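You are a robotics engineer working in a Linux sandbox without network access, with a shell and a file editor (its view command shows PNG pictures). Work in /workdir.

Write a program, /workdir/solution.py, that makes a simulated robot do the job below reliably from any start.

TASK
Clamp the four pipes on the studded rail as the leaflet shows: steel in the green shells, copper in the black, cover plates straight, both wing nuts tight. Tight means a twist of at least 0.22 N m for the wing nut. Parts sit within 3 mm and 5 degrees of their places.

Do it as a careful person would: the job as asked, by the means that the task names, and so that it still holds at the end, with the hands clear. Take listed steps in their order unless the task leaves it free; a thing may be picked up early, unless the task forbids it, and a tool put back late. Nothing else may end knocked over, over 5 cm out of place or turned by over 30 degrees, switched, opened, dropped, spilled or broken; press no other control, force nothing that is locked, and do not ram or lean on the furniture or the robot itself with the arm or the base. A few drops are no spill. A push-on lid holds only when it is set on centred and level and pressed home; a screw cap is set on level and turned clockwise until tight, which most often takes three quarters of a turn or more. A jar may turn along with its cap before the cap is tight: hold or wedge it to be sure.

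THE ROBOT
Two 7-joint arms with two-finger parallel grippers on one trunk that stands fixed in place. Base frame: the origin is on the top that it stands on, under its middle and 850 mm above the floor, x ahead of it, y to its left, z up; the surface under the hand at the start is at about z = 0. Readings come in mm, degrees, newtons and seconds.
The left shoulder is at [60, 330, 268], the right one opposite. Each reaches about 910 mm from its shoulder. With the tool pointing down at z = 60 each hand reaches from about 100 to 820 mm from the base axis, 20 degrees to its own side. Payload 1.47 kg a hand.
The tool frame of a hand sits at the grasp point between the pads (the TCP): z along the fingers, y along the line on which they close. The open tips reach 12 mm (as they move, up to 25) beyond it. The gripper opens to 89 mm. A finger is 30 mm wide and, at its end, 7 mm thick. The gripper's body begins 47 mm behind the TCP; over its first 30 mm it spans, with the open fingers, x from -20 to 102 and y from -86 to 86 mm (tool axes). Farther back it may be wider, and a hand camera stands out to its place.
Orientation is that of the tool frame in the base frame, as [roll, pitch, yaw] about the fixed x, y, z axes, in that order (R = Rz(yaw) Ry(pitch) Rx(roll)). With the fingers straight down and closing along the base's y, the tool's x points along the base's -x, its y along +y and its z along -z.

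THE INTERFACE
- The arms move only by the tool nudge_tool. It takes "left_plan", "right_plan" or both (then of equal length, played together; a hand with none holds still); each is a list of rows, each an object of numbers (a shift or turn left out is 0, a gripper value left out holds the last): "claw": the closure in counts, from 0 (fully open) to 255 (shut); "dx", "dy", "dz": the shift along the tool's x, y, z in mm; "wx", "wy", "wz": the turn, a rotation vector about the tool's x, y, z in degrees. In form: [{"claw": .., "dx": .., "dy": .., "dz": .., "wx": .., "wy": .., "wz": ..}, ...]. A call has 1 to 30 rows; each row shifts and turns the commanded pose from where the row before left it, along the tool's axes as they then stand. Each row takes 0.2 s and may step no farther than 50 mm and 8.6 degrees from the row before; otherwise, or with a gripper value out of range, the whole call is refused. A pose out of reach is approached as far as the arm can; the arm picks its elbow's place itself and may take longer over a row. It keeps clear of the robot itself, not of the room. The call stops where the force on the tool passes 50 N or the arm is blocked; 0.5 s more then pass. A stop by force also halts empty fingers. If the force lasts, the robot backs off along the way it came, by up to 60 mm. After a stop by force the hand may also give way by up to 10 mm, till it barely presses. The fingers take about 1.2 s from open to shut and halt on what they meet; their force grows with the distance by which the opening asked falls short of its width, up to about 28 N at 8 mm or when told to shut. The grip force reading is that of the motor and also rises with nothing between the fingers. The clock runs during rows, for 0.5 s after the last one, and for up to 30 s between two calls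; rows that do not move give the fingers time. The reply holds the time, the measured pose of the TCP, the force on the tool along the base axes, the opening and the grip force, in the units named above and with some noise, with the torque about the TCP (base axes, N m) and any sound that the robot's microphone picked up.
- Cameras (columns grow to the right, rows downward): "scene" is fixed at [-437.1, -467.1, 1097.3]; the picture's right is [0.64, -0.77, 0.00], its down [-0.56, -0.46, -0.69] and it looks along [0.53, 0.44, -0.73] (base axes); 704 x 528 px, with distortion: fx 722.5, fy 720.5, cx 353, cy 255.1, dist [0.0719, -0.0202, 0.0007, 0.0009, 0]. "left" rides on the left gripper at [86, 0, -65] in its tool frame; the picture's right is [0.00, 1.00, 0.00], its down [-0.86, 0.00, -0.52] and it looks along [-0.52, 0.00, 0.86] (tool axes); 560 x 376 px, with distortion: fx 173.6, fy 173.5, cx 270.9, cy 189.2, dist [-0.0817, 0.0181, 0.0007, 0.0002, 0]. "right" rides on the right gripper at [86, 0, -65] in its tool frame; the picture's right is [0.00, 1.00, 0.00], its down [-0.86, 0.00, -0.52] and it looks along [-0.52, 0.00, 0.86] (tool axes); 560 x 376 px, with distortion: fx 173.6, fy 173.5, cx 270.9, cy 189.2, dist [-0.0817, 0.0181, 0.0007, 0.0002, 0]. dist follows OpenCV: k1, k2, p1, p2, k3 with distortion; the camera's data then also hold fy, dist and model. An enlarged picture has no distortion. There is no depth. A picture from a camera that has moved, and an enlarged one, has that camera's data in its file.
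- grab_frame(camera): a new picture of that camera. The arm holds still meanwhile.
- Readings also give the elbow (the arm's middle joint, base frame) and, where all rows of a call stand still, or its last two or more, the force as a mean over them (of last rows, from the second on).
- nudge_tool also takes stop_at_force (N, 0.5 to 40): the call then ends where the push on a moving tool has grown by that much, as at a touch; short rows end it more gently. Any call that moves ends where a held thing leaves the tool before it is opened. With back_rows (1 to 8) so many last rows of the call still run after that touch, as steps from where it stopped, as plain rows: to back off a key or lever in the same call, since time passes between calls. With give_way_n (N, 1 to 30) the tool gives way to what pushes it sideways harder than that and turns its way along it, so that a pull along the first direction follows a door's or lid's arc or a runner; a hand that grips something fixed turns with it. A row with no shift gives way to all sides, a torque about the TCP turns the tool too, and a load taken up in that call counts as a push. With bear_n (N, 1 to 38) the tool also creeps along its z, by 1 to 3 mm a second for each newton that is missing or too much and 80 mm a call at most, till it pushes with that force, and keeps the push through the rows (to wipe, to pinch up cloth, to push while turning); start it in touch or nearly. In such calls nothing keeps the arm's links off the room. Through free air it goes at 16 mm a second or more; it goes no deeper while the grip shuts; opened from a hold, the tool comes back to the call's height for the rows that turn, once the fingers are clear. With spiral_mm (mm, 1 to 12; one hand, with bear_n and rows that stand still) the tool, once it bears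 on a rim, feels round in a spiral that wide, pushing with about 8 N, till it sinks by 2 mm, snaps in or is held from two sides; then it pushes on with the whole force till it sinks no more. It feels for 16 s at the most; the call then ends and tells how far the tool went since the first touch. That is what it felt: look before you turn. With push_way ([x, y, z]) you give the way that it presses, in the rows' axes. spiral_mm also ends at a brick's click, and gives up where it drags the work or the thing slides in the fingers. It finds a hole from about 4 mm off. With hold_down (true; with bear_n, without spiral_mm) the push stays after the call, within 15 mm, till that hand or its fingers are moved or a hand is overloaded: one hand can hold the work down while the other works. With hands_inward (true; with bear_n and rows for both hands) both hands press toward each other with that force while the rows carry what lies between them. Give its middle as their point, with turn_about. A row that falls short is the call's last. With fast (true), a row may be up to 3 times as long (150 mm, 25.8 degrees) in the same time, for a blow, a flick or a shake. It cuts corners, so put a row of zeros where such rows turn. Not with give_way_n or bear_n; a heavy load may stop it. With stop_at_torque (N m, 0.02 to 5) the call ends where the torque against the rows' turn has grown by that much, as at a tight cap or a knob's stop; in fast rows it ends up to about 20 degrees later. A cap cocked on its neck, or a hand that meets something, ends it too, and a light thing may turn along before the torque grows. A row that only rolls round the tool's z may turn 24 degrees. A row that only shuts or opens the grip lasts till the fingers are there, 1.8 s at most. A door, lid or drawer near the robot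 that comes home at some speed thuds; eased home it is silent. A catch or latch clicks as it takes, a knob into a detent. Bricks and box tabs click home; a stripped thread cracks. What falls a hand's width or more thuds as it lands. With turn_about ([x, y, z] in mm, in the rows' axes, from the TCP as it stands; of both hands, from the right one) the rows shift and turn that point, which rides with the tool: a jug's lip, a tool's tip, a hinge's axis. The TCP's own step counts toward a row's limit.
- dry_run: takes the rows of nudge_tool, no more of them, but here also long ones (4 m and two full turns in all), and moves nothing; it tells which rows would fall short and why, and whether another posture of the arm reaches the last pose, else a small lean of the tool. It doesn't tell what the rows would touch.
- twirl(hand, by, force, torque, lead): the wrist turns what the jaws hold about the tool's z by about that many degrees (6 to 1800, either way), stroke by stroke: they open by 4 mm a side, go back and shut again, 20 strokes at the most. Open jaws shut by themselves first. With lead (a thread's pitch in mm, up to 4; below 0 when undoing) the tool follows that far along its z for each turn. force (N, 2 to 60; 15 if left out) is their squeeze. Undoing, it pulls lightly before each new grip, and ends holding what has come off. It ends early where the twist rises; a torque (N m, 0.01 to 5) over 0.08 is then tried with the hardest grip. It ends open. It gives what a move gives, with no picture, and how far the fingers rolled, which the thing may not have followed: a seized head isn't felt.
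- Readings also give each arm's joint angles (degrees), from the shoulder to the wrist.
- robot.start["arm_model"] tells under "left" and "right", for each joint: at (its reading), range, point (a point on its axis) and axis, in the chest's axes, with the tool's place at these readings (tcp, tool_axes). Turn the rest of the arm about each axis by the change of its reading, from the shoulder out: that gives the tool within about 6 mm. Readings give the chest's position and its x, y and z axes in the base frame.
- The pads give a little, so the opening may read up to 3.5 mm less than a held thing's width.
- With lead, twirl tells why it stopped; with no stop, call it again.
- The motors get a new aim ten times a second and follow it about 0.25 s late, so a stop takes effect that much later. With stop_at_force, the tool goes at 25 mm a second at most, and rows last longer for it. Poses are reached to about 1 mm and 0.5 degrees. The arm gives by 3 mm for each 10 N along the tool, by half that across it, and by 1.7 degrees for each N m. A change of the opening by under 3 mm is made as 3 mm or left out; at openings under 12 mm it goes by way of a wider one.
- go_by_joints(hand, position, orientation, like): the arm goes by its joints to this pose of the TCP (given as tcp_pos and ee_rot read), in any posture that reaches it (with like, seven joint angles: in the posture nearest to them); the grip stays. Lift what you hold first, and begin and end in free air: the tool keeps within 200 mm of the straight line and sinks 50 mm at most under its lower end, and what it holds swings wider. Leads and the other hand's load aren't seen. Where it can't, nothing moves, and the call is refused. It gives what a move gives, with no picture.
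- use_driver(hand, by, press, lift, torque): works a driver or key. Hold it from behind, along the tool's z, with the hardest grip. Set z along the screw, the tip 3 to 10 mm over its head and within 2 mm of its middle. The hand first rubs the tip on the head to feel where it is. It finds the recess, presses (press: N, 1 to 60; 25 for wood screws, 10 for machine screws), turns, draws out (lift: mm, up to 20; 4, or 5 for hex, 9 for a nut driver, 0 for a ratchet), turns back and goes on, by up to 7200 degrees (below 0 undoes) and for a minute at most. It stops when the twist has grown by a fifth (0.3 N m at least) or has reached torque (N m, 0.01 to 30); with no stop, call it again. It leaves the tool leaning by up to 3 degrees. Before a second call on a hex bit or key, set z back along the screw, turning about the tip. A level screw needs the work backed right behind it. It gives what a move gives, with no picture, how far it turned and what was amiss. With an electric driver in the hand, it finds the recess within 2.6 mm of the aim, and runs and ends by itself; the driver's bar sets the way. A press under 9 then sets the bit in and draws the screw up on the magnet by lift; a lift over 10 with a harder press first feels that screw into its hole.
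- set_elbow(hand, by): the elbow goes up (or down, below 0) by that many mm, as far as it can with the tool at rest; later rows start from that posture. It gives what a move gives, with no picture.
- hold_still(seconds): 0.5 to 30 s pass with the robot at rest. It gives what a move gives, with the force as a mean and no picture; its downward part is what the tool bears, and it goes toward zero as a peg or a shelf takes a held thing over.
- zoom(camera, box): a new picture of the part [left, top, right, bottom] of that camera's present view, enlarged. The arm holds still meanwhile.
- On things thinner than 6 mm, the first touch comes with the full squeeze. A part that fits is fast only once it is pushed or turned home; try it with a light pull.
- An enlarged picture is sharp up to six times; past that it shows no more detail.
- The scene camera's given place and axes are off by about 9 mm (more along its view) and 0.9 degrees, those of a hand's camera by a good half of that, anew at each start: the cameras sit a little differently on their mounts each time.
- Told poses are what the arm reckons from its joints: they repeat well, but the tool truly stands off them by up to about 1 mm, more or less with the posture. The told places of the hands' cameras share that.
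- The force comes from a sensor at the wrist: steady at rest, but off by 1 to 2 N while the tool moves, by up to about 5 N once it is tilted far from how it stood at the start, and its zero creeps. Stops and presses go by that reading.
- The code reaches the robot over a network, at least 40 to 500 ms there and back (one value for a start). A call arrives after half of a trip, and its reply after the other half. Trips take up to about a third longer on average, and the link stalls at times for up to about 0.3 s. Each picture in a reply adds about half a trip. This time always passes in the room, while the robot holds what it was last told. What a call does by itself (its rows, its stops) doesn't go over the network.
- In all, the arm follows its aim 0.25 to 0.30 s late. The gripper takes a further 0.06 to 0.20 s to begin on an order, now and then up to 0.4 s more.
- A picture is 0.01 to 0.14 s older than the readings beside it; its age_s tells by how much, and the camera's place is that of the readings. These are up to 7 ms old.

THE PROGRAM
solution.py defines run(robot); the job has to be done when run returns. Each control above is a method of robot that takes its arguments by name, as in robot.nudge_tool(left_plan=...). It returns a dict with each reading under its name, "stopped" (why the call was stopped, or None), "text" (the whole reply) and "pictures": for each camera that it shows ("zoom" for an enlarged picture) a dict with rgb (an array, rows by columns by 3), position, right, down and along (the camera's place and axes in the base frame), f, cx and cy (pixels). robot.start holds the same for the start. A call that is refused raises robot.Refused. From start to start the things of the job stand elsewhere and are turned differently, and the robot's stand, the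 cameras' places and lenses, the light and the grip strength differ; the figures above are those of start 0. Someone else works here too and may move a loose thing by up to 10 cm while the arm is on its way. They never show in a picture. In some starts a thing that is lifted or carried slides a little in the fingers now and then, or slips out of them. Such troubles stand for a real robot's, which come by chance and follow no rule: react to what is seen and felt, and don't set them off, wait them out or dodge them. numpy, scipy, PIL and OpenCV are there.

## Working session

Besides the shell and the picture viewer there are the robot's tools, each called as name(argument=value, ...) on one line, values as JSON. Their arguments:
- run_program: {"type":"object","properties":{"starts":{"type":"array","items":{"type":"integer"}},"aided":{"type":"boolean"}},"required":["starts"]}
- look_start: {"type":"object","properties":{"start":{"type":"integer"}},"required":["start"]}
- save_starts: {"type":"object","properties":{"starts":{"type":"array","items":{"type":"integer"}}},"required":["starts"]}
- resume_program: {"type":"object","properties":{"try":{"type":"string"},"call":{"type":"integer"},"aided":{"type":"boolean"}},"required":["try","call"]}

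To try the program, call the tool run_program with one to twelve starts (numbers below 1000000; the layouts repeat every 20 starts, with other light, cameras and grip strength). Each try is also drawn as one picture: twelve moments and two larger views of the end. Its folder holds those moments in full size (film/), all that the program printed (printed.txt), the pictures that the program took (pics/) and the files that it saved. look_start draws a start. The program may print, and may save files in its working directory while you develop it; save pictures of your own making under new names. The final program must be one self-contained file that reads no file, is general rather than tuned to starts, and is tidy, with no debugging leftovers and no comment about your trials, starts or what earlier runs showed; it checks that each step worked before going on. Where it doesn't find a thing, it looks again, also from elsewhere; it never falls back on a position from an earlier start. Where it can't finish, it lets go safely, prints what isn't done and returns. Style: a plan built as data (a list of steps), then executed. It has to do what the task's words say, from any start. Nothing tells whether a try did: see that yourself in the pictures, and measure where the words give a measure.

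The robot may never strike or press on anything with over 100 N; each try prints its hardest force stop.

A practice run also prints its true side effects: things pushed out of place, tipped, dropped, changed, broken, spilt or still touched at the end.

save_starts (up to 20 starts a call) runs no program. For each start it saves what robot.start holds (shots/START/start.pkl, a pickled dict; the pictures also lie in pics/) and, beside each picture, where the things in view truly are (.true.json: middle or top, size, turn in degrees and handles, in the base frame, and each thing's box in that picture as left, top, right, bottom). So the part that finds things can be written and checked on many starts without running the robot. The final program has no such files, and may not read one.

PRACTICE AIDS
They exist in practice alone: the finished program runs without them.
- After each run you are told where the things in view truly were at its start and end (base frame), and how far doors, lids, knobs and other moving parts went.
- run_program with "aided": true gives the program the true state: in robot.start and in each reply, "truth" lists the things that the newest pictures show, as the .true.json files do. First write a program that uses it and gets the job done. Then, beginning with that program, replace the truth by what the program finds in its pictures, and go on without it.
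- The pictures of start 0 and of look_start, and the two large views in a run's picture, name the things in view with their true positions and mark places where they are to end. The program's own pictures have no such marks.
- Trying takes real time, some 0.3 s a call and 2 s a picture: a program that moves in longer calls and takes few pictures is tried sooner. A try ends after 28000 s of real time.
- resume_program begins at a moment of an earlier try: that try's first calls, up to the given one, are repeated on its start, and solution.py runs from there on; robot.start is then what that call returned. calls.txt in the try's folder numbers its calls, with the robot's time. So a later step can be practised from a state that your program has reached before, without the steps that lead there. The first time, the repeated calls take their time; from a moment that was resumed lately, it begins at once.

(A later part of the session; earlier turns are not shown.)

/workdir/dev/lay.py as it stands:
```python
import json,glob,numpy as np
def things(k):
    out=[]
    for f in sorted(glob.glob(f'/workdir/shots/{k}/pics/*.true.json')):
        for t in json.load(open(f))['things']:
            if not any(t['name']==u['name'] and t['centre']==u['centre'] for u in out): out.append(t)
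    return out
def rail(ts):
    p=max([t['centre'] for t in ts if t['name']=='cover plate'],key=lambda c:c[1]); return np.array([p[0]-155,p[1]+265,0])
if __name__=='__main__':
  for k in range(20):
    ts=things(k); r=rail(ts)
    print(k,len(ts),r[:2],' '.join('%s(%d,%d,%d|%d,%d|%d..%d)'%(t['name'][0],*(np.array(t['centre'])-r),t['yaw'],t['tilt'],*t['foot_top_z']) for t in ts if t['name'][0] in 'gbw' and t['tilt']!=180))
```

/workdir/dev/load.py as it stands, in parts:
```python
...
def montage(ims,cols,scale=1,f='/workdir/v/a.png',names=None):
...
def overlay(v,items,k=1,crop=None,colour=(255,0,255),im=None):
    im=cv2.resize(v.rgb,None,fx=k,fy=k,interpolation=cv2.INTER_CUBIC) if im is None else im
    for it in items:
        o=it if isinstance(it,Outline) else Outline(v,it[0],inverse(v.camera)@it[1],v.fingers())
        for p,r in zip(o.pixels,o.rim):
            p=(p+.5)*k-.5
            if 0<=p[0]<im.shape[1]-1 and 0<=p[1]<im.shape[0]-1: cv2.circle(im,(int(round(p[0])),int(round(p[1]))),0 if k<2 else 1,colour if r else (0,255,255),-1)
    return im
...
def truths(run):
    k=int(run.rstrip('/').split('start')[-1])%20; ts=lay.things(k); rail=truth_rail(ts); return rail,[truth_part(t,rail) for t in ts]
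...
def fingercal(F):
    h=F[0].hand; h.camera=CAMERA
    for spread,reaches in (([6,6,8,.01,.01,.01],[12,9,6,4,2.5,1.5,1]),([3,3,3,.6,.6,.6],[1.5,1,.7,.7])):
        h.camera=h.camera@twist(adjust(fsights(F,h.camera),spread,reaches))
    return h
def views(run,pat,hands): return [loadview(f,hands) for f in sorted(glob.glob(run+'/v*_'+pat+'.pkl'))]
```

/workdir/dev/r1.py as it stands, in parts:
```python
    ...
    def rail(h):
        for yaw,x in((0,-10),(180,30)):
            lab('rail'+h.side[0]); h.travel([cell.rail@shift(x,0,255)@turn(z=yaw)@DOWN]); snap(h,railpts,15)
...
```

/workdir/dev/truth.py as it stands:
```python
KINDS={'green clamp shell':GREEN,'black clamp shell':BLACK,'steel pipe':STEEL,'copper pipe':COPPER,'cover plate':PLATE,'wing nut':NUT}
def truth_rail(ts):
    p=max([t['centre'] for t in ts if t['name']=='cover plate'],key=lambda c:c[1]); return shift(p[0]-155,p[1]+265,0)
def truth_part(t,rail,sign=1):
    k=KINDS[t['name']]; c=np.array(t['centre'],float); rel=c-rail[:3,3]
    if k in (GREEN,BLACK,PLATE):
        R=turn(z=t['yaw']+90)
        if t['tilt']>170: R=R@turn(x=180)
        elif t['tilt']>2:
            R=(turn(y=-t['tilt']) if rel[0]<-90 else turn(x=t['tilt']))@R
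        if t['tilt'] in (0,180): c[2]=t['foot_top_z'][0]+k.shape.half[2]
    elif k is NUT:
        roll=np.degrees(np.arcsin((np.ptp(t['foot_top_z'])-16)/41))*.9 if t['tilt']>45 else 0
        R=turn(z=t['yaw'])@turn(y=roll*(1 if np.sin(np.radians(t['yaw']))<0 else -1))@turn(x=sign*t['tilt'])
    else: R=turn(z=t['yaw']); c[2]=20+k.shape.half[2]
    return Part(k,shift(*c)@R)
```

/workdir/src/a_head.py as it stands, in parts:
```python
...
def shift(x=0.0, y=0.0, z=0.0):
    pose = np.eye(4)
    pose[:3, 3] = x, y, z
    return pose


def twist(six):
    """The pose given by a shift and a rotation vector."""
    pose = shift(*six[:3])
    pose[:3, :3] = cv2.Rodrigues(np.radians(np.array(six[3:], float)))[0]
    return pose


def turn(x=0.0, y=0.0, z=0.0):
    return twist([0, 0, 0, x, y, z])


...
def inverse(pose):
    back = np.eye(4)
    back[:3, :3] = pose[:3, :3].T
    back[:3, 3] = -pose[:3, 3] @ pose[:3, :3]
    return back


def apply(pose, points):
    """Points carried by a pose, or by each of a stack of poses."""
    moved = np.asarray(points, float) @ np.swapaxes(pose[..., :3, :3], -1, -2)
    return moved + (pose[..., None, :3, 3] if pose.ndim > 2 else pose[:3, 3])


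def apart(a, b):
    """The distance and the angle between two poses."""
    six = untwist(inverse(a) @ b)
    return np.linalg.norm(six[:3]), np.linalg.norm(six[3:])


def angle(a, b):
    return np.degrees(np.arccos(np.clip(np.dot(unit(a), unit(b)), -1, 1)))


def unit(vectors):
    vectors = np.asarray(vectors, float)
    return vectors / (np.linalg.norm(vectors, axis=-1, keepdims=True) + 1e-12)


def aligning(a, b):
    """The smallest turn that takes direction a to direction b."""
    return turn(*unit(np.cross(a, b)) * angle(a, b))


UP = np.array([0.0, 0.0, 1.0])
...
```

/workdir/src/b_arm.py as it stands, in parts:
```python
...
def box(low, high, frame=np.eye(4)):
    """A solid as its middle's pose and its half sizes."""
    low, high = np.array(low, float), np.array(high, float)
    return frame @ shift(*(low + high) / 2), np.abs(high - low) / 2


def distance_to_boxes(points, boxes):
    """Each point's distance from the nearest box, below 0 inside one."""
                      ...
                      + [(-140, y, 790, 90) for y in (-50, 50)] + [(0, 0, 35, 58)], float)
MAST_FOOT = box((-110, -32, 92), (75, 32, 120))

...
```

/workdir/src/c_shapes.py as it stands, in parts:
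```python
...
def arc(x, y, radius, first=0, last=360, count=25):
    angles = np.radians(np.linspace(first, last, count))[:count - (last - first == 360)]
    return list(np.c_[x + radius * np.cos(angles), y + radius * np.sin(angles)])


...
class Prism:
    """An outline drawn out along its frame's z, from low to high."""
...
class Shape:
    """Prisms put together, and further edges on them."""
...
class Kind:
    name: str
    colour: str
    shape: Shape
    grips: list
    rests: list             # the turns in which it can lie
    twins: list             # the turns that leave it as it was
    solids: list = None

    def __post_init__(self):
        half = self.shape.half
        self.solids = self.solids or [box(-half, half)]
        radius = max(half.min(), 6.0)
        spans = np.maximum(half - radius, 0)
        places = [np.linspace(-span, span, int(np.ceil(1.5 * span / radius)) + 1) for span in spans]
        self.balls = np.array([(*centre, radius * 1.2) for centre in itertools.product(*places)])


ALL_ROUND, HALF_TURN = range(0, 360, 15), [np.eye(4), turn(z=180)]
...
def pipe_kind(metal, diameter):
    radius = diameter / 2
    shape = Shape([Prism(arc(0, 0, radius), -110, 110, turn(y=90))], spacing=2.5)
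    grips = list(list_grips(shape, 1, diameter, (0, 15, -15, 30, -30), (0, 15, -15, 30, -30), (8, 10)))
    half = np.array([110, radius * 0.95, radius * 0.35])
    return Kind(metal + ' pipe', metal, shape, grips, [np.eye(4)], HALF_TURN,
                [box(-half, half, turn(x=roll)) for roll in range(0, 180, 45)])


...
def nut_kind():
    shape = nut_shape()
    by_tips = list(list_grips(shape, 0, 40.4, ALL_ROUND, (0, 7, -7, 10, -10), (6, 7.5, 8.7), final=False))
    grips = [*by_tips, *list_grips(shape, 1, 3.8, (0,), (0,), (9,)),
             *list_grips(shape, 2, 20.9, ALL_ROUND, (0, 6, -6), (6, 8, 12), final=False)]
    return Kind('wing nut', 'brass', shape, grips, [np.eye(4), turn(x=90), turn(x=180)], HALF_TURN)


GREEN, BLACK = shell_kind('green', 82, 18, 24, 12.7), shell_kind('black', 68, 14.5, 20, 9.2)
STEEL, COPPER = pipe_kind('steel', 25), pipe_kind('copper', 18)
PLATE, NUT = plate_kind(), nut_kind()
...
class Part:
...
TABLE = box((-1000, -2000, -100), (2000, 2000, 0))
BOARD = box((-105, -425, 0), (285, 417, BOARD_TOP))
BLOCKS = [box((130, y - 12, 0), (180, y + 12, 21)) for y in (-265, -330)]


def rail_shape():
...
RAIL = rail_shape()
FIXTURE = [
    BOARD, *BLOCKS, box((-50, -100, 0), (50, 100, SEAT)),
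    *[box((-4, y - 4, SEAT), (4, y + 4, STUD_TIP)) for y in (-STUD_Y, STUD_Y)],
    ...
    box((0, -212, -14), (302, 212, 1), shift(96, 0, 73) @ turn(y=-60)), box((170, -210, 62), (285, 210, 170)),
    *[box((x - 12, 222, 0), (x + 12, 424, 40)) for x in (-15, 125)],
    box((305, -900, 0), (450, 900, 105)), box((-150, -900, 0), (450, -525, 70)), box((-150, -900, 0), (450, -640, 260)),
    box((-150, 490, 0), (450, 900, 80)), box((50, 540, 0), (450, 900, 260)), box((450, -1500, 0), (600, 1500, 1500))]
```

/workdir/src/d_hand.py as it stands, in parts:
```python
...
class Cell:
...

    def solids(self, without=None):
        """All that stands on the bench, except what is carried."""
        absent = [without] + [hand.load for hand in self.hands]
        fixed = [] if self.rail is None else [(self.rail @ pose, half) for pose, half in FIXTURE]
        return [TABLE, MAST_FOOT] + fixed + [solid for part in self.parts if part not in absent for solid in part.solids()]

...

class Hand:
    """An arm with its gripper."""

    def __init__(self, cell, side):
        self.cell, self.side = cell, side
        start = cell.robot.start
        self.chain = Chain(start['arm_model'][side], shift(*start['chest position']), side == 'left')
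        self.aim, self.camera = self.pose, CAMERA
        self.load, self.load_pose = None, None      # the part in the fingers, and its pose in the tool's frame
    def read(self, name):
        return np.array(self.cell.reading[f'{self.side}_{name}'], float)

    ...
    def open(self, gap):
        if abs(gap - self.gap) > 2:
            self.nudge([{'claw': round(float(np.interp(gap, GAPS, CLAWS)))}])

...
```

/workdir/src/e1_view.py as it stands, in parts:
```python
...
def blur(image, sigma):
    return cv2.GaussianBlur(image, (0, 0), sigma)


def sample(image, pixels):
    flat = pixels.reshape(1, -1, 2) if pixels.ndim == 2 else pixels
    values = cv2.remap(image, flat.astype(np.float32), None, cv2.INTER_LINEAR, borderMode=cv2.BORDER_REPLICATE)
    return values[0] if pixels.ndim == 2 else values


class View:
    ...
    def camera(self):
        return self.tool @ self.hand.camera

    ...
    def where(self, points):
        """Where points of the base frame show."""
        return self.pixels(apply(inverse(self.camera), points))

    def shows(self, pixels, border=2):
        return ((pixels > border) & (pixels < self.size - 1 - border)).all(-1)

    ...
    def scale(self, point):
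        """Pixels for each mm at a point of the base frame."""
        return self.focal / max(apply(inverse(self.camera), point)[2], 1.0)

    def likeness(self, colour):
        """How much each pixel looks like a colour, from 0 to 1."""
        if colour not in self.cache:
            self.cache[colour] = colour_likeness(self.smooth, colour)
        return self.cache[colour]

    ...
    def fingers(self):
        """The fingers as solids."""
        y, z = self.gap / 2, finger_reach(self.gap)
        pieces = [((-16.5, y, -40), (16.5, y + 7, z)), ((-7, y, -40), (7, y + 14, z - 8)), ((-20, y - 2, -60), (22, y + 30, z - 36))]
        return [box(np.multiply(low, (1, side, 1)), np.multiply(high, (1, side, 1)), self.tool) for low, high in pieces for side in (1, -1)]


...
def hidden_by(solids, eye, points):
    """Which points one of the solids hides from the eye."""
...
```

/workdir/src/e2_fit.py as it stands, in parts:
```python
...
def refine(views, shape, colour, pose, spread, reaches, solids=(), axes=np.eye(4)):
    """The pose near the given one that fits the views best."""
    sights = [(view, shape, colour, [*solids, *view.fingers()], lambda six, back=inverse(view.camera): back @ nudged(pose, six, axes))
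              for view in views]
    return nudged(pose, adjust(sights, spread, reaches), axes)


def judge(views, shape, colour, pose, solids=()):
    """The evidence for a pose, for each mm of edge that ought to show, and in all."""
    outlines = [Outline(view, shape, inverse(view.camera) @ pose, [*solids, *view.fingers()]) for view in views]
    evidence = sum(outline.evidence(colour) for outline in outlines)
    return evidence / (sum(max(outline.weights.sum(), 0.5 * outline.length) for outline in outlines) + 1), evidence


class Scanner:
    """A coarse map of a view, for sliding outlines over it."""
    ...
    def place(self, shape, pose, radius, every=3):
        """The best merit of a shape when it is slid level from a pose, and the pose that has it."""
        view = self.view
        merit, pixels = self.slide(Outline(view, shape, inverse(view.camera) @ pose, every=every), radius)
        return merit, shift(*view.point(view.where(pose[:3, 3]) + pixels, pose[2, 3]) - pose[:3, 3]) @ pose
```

View /workdir/v/a.png

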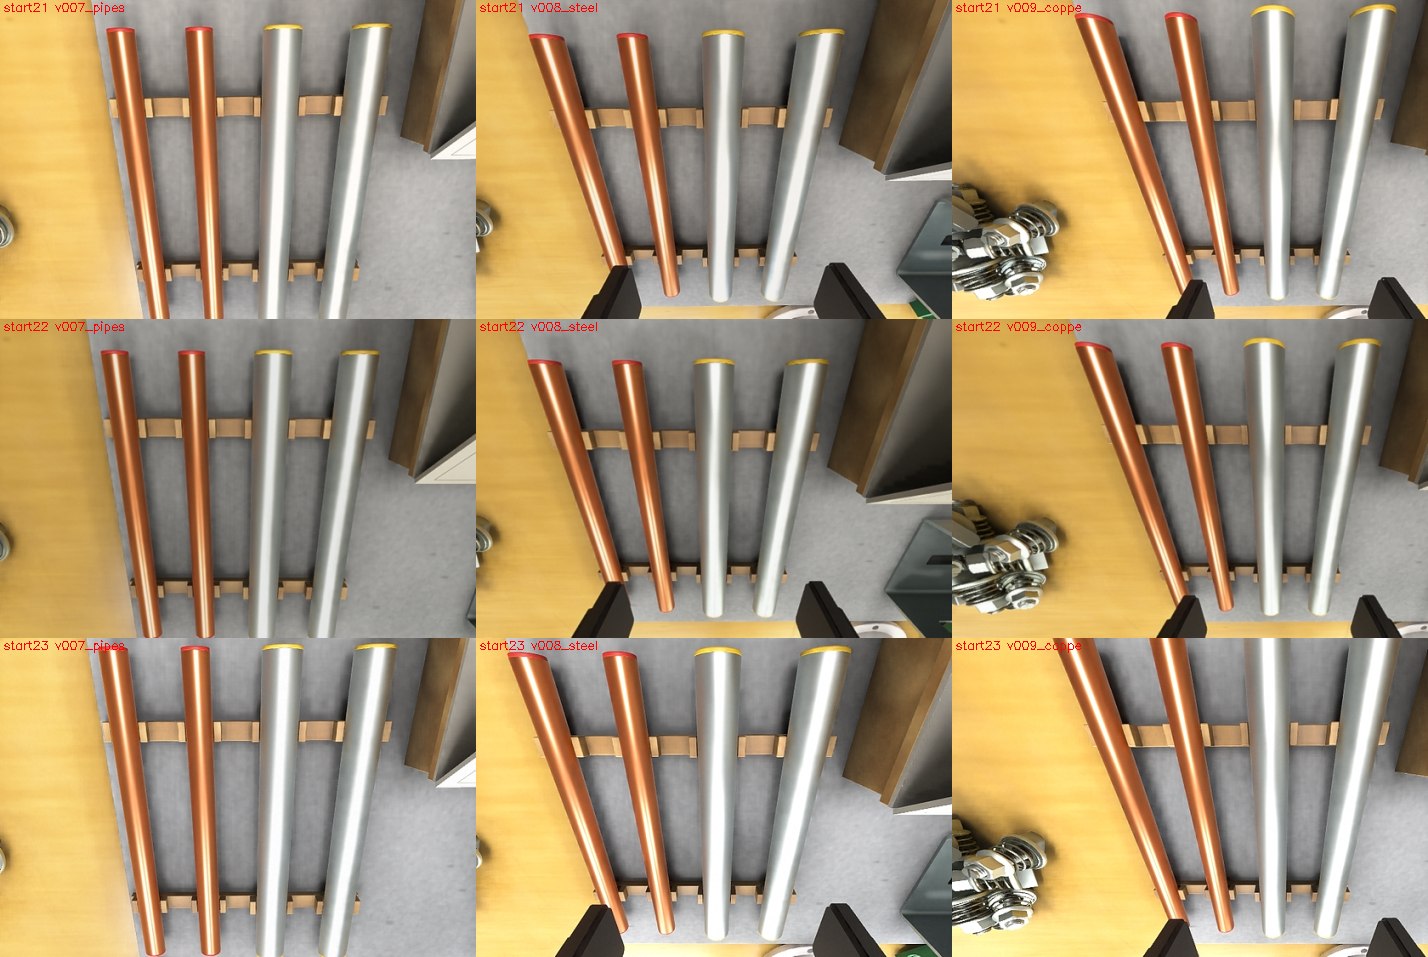

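```bash
cd /workdir && cat > src/e3_find.py <<'E'

# ---------------------------------------------------------------- finding parts

def supports(cell, point, margin):
    """The heights of the level faces on which a part may lie with its middle near a point."""
    local = apply(inverse(cell.rail), point)
    inside = [(half - np.abs(local - pose[:3, 3]))[:2].min() for pose, half in SUPPORTS]
    return [pose[2, 3] + half[2] for (pose, half), depth in zip(SUPPORTS, inside) if depth > -margin] + [0.0] * int(inside[0] < margin)


def laid(kind, pose, height):
    """A pose raised or lowered until the part's lowest point is at a height."""
    return shift(z=height - apply(pose, kind.shape.corners)[:, 2].min()) @ pose


def lying_poses(cell, kind, point, margin):
    """The poses in which a part may lie at a point: flat on something, or leaning over the board's edge."""
    bases = [(np.eye(4), height) for height in supports(cell, point, margin)]
    local = apply(inverse(cell.rail @ BOARD[0]), point)[:2]
    for axis, beyond in enumerate(np.abs(local) - BOARD[1][:2]):
        if -margin < beyond < kind.shape.half[0]:
            edge = np.cross(UP, cell.rail[:3, axis] * np.sign(local[axis]))
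            bases += [(twist([0, 0, 0, *edge * tilt]), 0.0) for tilt in (14, 28)]
    for rest, (tilt, height) in itertools.product(kind.rests, bases):
        for yaw in np.arange(0, 180 if abs(rest[2, 2]) > 0.99 else 360, kind.yaw_step):
            yield laid(kind, shift(*point) @ tilt @ turn(z=yaw) @ rest, height)


def polish(cell, views, kind, pose, solids):
    """The best fit near a pose, as (evidence, quality, pose); it lies flat unless a tilt fits clearly better."""
    def fitted(start, spread, reaches):
        fit = refine(views, kind.shape, kind.colour, start, spread, reaches, solids)
        return *judge(views, kind.shape, kind.colour, fit, solids)[::-1], fit

    free = fitted(pose, [4, 4, 1.0 if len(views) < 2 else 3, 7, 7, 7], [4, 3, 2, 1.5, 1, 0.8])
    rest = min((rest @ twin for rest in kind.rests for twin in kind.twins), key=lambda rest: angle(rest[2, :3], free[2][2, :3]))
    if angle(rest[2, :3], free[2][2, :3]) > 7:
        return free
    level = free[2] @ aligning(rest[2, :3], free[2][2, :3])
    level = min((laid(kind, level, height) for height in supports(cell, level[:3, 3], 6)), key=lambda flat: abs(flat[2, 3] - level[2, 3]))
    flat = fitted(level, [3, 3, 0.01, 0.01, 0.01, 4], [2.5, 1.5, 1, 0.8])
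    return flat if flat[1] > free[1] - 0.07 else free


def identify(cell, views, kind, point, radius, solids):
    """The best fit of a part within a radius of a point, in any way that it may lie."""
    scanners = [Scanner(view, kind.colour, view.scale(point), kind.grain) for view in views]
    trials = sorted((scanners[0].place(kind.shape, pose, radius) for pose in lying_poses(cell, kind, point, radius)), key=lambda trial: -trial[0])
    for scanner in scanners[1:]:
        trials = sorted(((merit + scanner.place(kind.shape, pose, 4)[0], pose) for merit, pose in trials[:60]), key=lambda trial: -trial[0])
    return max((polish(cell, views, kind, pose, solids) for _, pose in trials[:kind.trials]), key=lambda fit: fit[0])


def discover(cell, view, kind, count):
    """Adds up to so many parts that show in a view and are not yet known."""
    step, size = 4, min(kind.shape.half[0], 40)
    xs, ys = np.meshgrid(np.arange(-260, 320, step), np.arange(-600, 560, step), indexing='ij')
    grid = apply(cell.rail, np.c_[xs.ravel(), ys.ravel(), np.full(xs.size, 23)])
    pixels = view.where(grid).reshape(*xs.shape, 2)
    edges = blur(view.edges().max(0), 3 * view.scale(view.point(view.size / 2, 23)))
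    signs = sample(view.likeness(kind.colour) * np.minimum(edges / 0.15, 1), pixels) * view.shows(pixels)
    hiding, failures = cell.screens() + view.fingers(), 0
    while count > 0 and failures < 3:
        lit = np.flatnonzero(signs)
        signs.flat[lit[hidden_by([(pose, half + 5) for pose, half in hiding], view.camera[:3, 3], grid[lit])]] = 0
        heap = blur(signs, 0.45 * size / step)
        if heap.max() < 0.12:
            break
        point = grid[np.argmax(heap)]
        _, quality, pose = identify(cell, [view], kind, point, 0.5 * kind.shape.half[0] + 5, cell.screens())
        DEBUG.append((kind,point,heap.max(),quality,pose))
        signs[np.linalg.norm(grid - point, axis=1).reshape(xs.shape) < 0.8 * size] = 0
        if quality > kind.least and distance_to_boxes(pose[None, :3, 3], cell.screens())[0] > 3:
            cell.parts.append(Part(kind, pose))
            hiding, count = cell.parts[-1].solids(), count - 1
        else:
            hiding, failures = [], failures + 1
DEBUG=[]
E
python3 - <<'E'
p='/workdir/src/c_shapes.py'; s=open(p).read()
s=s.replace("""    solids: list = None

    def __post_init__(self):
        half = self.shape.half
""","""    solids: list = None
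    grain: float = 2.0      # the mesh of the coarse search
    trials: int = 5         # how many of its best matches are fitted closely
    least: float = 0.25     # the least quality of a true fit

    def __post_init__(self):
        half = self.shape.half
        self.yaw_step = 180 / np.ceil(0.9 * half[0] / self.grain)
""")
s=s.replace("""    return Kind('wing nut', 'brass', shape, grips, [np.eye(4), turn(x=90), turn(x=180)], HALF_TURN)""",
"""    rests = [np.eye(4), turn(x=180), turn(x=120)] + [turn(y=roll) @ turn(x=90) for roll in (0, 17, -17)]
    return Kind('wing nut', 'brass', shape, grips, rests, HALF_TURN, grain=1.2, trials=8)""")
s=s.replace("""    shape = Shape([Prism(arc(0, 0, radius), -110, 110, turn(y=90))], spacing=2.5)
""","""    ring = [np.array([0, *point]) for point in arc(0, 0, radius)]
    caps = [(a + (x, 0, 0), b + (x, 0, 0), unit(a + b), unit(a + b), True) for a, b in zip(ring, ring[1:] + ring[:1]) for x in (-108, 108)]
    shape = Shape([Prism(arc(0, 0, radius), -110, 110, turn(y=90))], caps, spacing=2.5)
""")
s=s.replace("""for y in (-265, -330)]
""","""for y in (-265, -330)]
SUPPORTS = [BOARD, *BLOCKS, box((30, 240, 0), (80, 410, 20))]
""")
s=s.replace("""FIXTURE = [
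    BOARD, *BLOCKS, box((-50""","""FLAT_FIXTURE = [BOARD, *BLOCKS, *[box((x - 12, 222, 0), (x + 12, 424, 40)) for x in (-15, 125)]]
TALL_FIXTURE = [
    box((-50""")
s=s.replace("""    *[box((x - 12, 222, 0), (x + 12, 424, 40)) for x in (-15, 125)],
    box((305""","""    box((305""")
open(p,'w').write(s)
p='/workdir/src/d_hand.py'; s=open(p).read()
a=s.index("    def solids(self, without=None):"); b=s.index("class Hand:")
s=s[:a]+'''    def screens(self, without=None):
        """What may hide a part: the tall things on the bench, and the parts that are not carried."""
        absent = [without] + [hand.load for hand in self.hands]
        fixed = [] if self.rail is None else [(self.rail @ pose, half) for pose, half in TALL_FIXTURE]
        return MAST_FOOT + fixed + [solid for part in self.parts if part not in absent for solid in part.solids()]

    def solids(self, without=None):
        """All that stands on the bench."""
        flat = [] if self.rail is None else [(self.rail @ pose, half) for pose, half in FLAT_FIXTURE]
        return [TABLE] + flat + self.screens(without)


'''+s[b:]
open(p,'w').write(s)
p='/workdir/src/b_arm.py'; s=open(p).read()
s=s.replace("MAST_FOOT = box((-110, -32, 92), (75, 32, 120))","""MAST_FOOT = [box((-110, -32, 92), (75, 32, 120)),
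             *[box((x - r, y - r, 0), (x + r, y + r, top), shift(x, y) @ turn(z=yaw) @ shift(-x, -y))
               for x, y, r, top in ((0, 0, 42, 90), (60, 330, 47, 12), (60, -330, 47, 12)) for yaw in (0, 30, 60)]]""")
open(p,'w').write(s)
E
cat > dev/f1.py <<'E'
exec(open('/workdir/dev/load.py').read())
class C(Cell):
    def __init__(s,rail): s.rail,s.parts,s.hands=rail,[],[]
def err(p,parts):
    t=min([q for q in parts if q.kind is p.kind],key=lambda q:np.linalg.norm(q.pose[:3,3]-p.pose[:3,3]))
    return np.linalg.norm(t.pose[:3,3]-p.pose[:3,3]),min(apart(t.pose@w,p.pose)[1] for w in p.kind.twins),t
COUNT={GREEN:4,BLACK:4,NUT:2,PLATE:2,COPPER:2,STEEL:2}
ims=[]
for n in sys.argv[1:]:
    run=glob.glob('/workdir/runs/008_start'+n)[0]; hands={}; rail,parts=truths(run); cell=C(rail); t0=time.time()
    for s in 'rl': fingercal(views(run,'fing'+s,hands))
    for v in views(run,'p*',hands):
        for k,c in COUNT.items():
            if (k in(STEEL,COPPER))!=('pipes' in v.name): continue
            DEBUG.clear(); n0=len(cell.parts); discover(cell,v,k,c-sum(p.kind is k for p in cell.parts))
            for kk,pt,hp,q,P in DEBUG:
                e=err(Part(k,P),parts); ok=any(p.pose is P for p in cell.parts)
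                if ok!=(e[0]<8) or (ok and (e[0]>3 or e[1]>6 or q<.4)) or (not ok and q>.15): print(' ',n,v.name,k.name,(P[:3,3]-rail[:3,3]).round(),'heap %.2f q %.2f'%(hp,q),'ACC' if ok else 'rej','err %.1f %.0f'%e[:2])
        ims.append(overlay(v,[(p.kind.shape,p.pose) for p in cell.parts]))
    print(n,'found',len(cell.parts),'missing',[(p.kind.name,(p.pose[:3,3]-rail[:3,3]).round()) for p in parts if not any(q.kind is p.kind and np.linalg.norm(q.pose[:3,3]-p.pose[:3,3])<8 for q in cell.parts)],'%.0fs'%(time.time()-t0))
montage(ims[:12],4,.7)
E
export OMP_NUM_THREADS=1 OPENBLAS_NUM_THREADS=1; python3 dev/f1.py 21 22 23
```

```text
  21 v007_pipes copper pipe [ 57. 355.  19.] heap 0.34 q 0.82 ACC err 9.9 18
  21 v007_pipes copper pipe [ 64. 409.   9.] heap 0.31 q 0.69 ACC err 22.7 28
  21 v007_pipes steel pipe [ 71. 246.  33.] heap 0.80 q 0.30 ACC err 15.7 0
  21 v012_patch0 wing nut [-179. -153.    8.] heap 0.79 q 0.22 rej err 421.0 54
  21 v012_patch0 cover plate [-148.  147.    3.] heap 0.64 q 0.22 rej err 511.9 44
  21 v012_patch0 cover plate [-131.  167.    3.] heap 0.57 q 0.17 rej err 519.0 58
  21 v013_patch1 black shell [  71. -242.   27.] heap 0.16 q 0.21 rej err 10.1 90
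  21 v013_patch1 wing nut [-181. -166.    8.] heap 0.81 q 0.21 rej err 413.8 43
  21 v013_patch1 cover plate [-136. -430.   18.] heap 0.68 q 0.28 ACC err 308.1 30
  21 v013_patch1 cover plate [ -70. -356.   14.] heap 0.33 q 0.20 rej err 226.6 0
  21 v013_patch1 cover plate [-126. -471.    7.] heap 0.31 q 0.19 rej err 314.5 90
  21 v014_patch2 black shell [  80. -244.   19.] heap 0.62 q 0.45 ACC err 2.9 12
  21 v014_patch2 wing nut [ 135. -434.   11.] heap 0.84 q 0.30 ACC err 3.5 9
  21 v014_patch2 wing nut [ 251. -286.   20.] heap 0.50 q 0.67 ACC err 0.7 17
21 found 15 missing [('steel pipe', array([ 55., 245.,  33.])), ('steel pipe', array([ 55., 301.,  33.])), ('copper pipe', array([ 55., 354.,  29.])), ('copper pipe', array([ 55., 404.,  29.])), ('cover plate', array([ 155., -330.,   24.]))] 13s
  22 v007_pipes copper pipe [ 41. 356.  20.] heap 0.40 q 0.88 ACC err 16.5 18
  22 v007_pipes copper pipe [ 41. 410.   9.] heap 0.34 q 0.85 ACC err 25.5 29
  22 v007_pipes steel pipe [ 64. 246.  33.] heap 0.82 q 0.31 ACC err 9.0 0
  22 v007_pipes steel pipe [ 19. 244.  25.] heap 0.62 q 0.25 rej err 36.9 1
  22 v012_patch0 black shell [-30. 259.  19.] heap 0.44 q 0.35 ACC err 393.5 87
  22 v012_patch0 wing nut [-249.   53.    7.] heap 0.62 q 0.17 rej err 614.6 33
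  22 v012_patch0 cover plate [-173.   34.    2.] heap 0.74 q 0.22 rej err 444.5 13
  22 v012_patch0 cover plate [-130.   47.   19.] heap 0.67 q 0.23 rej err 422.9 38
  22 v012_patch0 cover plate [-24. 335.  14.] heap 0.65 q 0.22 rej err 626.0 14
  22 v013_patch1 black shell [103.  -6.  19.] heap 0.45 q 0.30 ACC err 230.7 171
  22 v013_patch1 wing nut [-181. -263.    8.] heap 0.87 q 0.28 rej err 436.1 124
  22 v013_patch1 wing nut [-117.  -47.   13.] heap 0.85 q 0.33 rej err 449.1 87
  22 v013_patch1 cover plate [-166.   37.    2.] heap 0.75 q 0.36 rej err 441.3 16
  22 v013_patch1 cover plate [-260.   89.    2.] heap 0.67 q 0.21 rej err 545.3 15
  22 v013_patch1 cover plate [-129.   38.   19.] heap 0.65 q 0.48 ACC err 415.4 30
  22 v013_patch1 cover plate [-184.   34.    3.] heap 0.56 q 0.21 rej err 452.7 21
  22 v014_patch2 wing nut [ 230. -434.   12.] heap 0.81 q 0.39 ACC err 2.4 6
  22 v014_patch2 cover plate [  54. -395.   15.] heap 0.80 q 0.56 ACC err 120.3 0
22 found 14 missing [('steel pipe', array([ 55., 245.,  33.])), ('steel pipe', array([ 55., 301.,  33.])), ('black shell', array([  56., -320.,   19.])), ('black shell', array([  56., -390.,   19.])), ('copper pipe', array([ 55., 354.,  29.])), ('copper pipe', array([ 55., 404.,  29.])), ('cover plate', array([ 155., -265.,   24.])), ('cover plate', array([ 155., -330.,   24.])), ('wing nut', array([ 253., -301.,   20.]))] 15s
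  23 v007_pipes copper pipe [ 59. 408.   9.] heap 0.34 q 0.83 ACC err 20.6 25
  23 v007_pipes copper pipe [ 68. 354.  20.] heap 0.31 q 0.86 ACC err 16.0 8
  23 v007_pipes steel pipe [ 73. 242.  26.] heap 0.80 q 0.36 ACC err 19.2 17
  23 v007_pipes steel pipe [ 26. 302.  24.] heap 0.61 q 0.19 rej err 30.1 10
  23 v012_patch0 green shell [-118.   28.   11.] heap 0.59 q 0.71 ACC err 9.3 4
  23 v012_patch0 green shell [-115.   27.   18.] heap 0.17 q 0.69 rej err 1.6 1
  23 v012_patch0 black shell [-75.  29.  46.] heap 0.24 q 0.19 rej err 247.6 104
  23 v012_patch0 wing nut [-206. -103.    8.] heap 0.74 q 0.19 rej err 502.9 155
  23 v012_patch0 cover plate [-167.  138.    2.] heap 0.67 q 0.16 rej err 516.4 14
  23 v013_patch1 black shell [  50. -179.   19.] heap 0.44 q 0.30 ACC err 6.3 0
  23 v013_patch1 black shell [  51. -389.   19.] heap 0.39 q 0.30 ACC err 5.1 2
  23 v013_patch1 wing nut [-184. -166.    8.] heap 0.76 q 0.26 rej err 445.4 93
  23 v013_patch1 cover plate [-137. -430.   18.] heap 0.68 q 0.27 ACC err 309.0 31
  23 v013_patch1 cover plate [-124. -469.   13.] heap 0.33 q 0.18 rej err 312.1 77
  23 v014_patch2 wing nut [ 168. -436.   11.] heap 0.83 q 0.36 ACC err 3.3 8
  23 v014_patch2 cover plate [ 153. -265.   15.] heap 0.67 q 0.62 ACC err 9.2 0
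23 found 15 missing [('green shell', array([-114.,   26.,   19.])), ('steel pipe', array([ 55., 245.,  33.])), ('steel pipe', array([ 55., 301.,  33.])), ('copper pipe', array([ 55., 354.,  29.])), ('copper pipe', array([ 55., 404.,  29.])), ('cover plate', array([ 155., -265.,   24.])), ('cover plate', array([ 155., -330.,   24.]))] 16s
```

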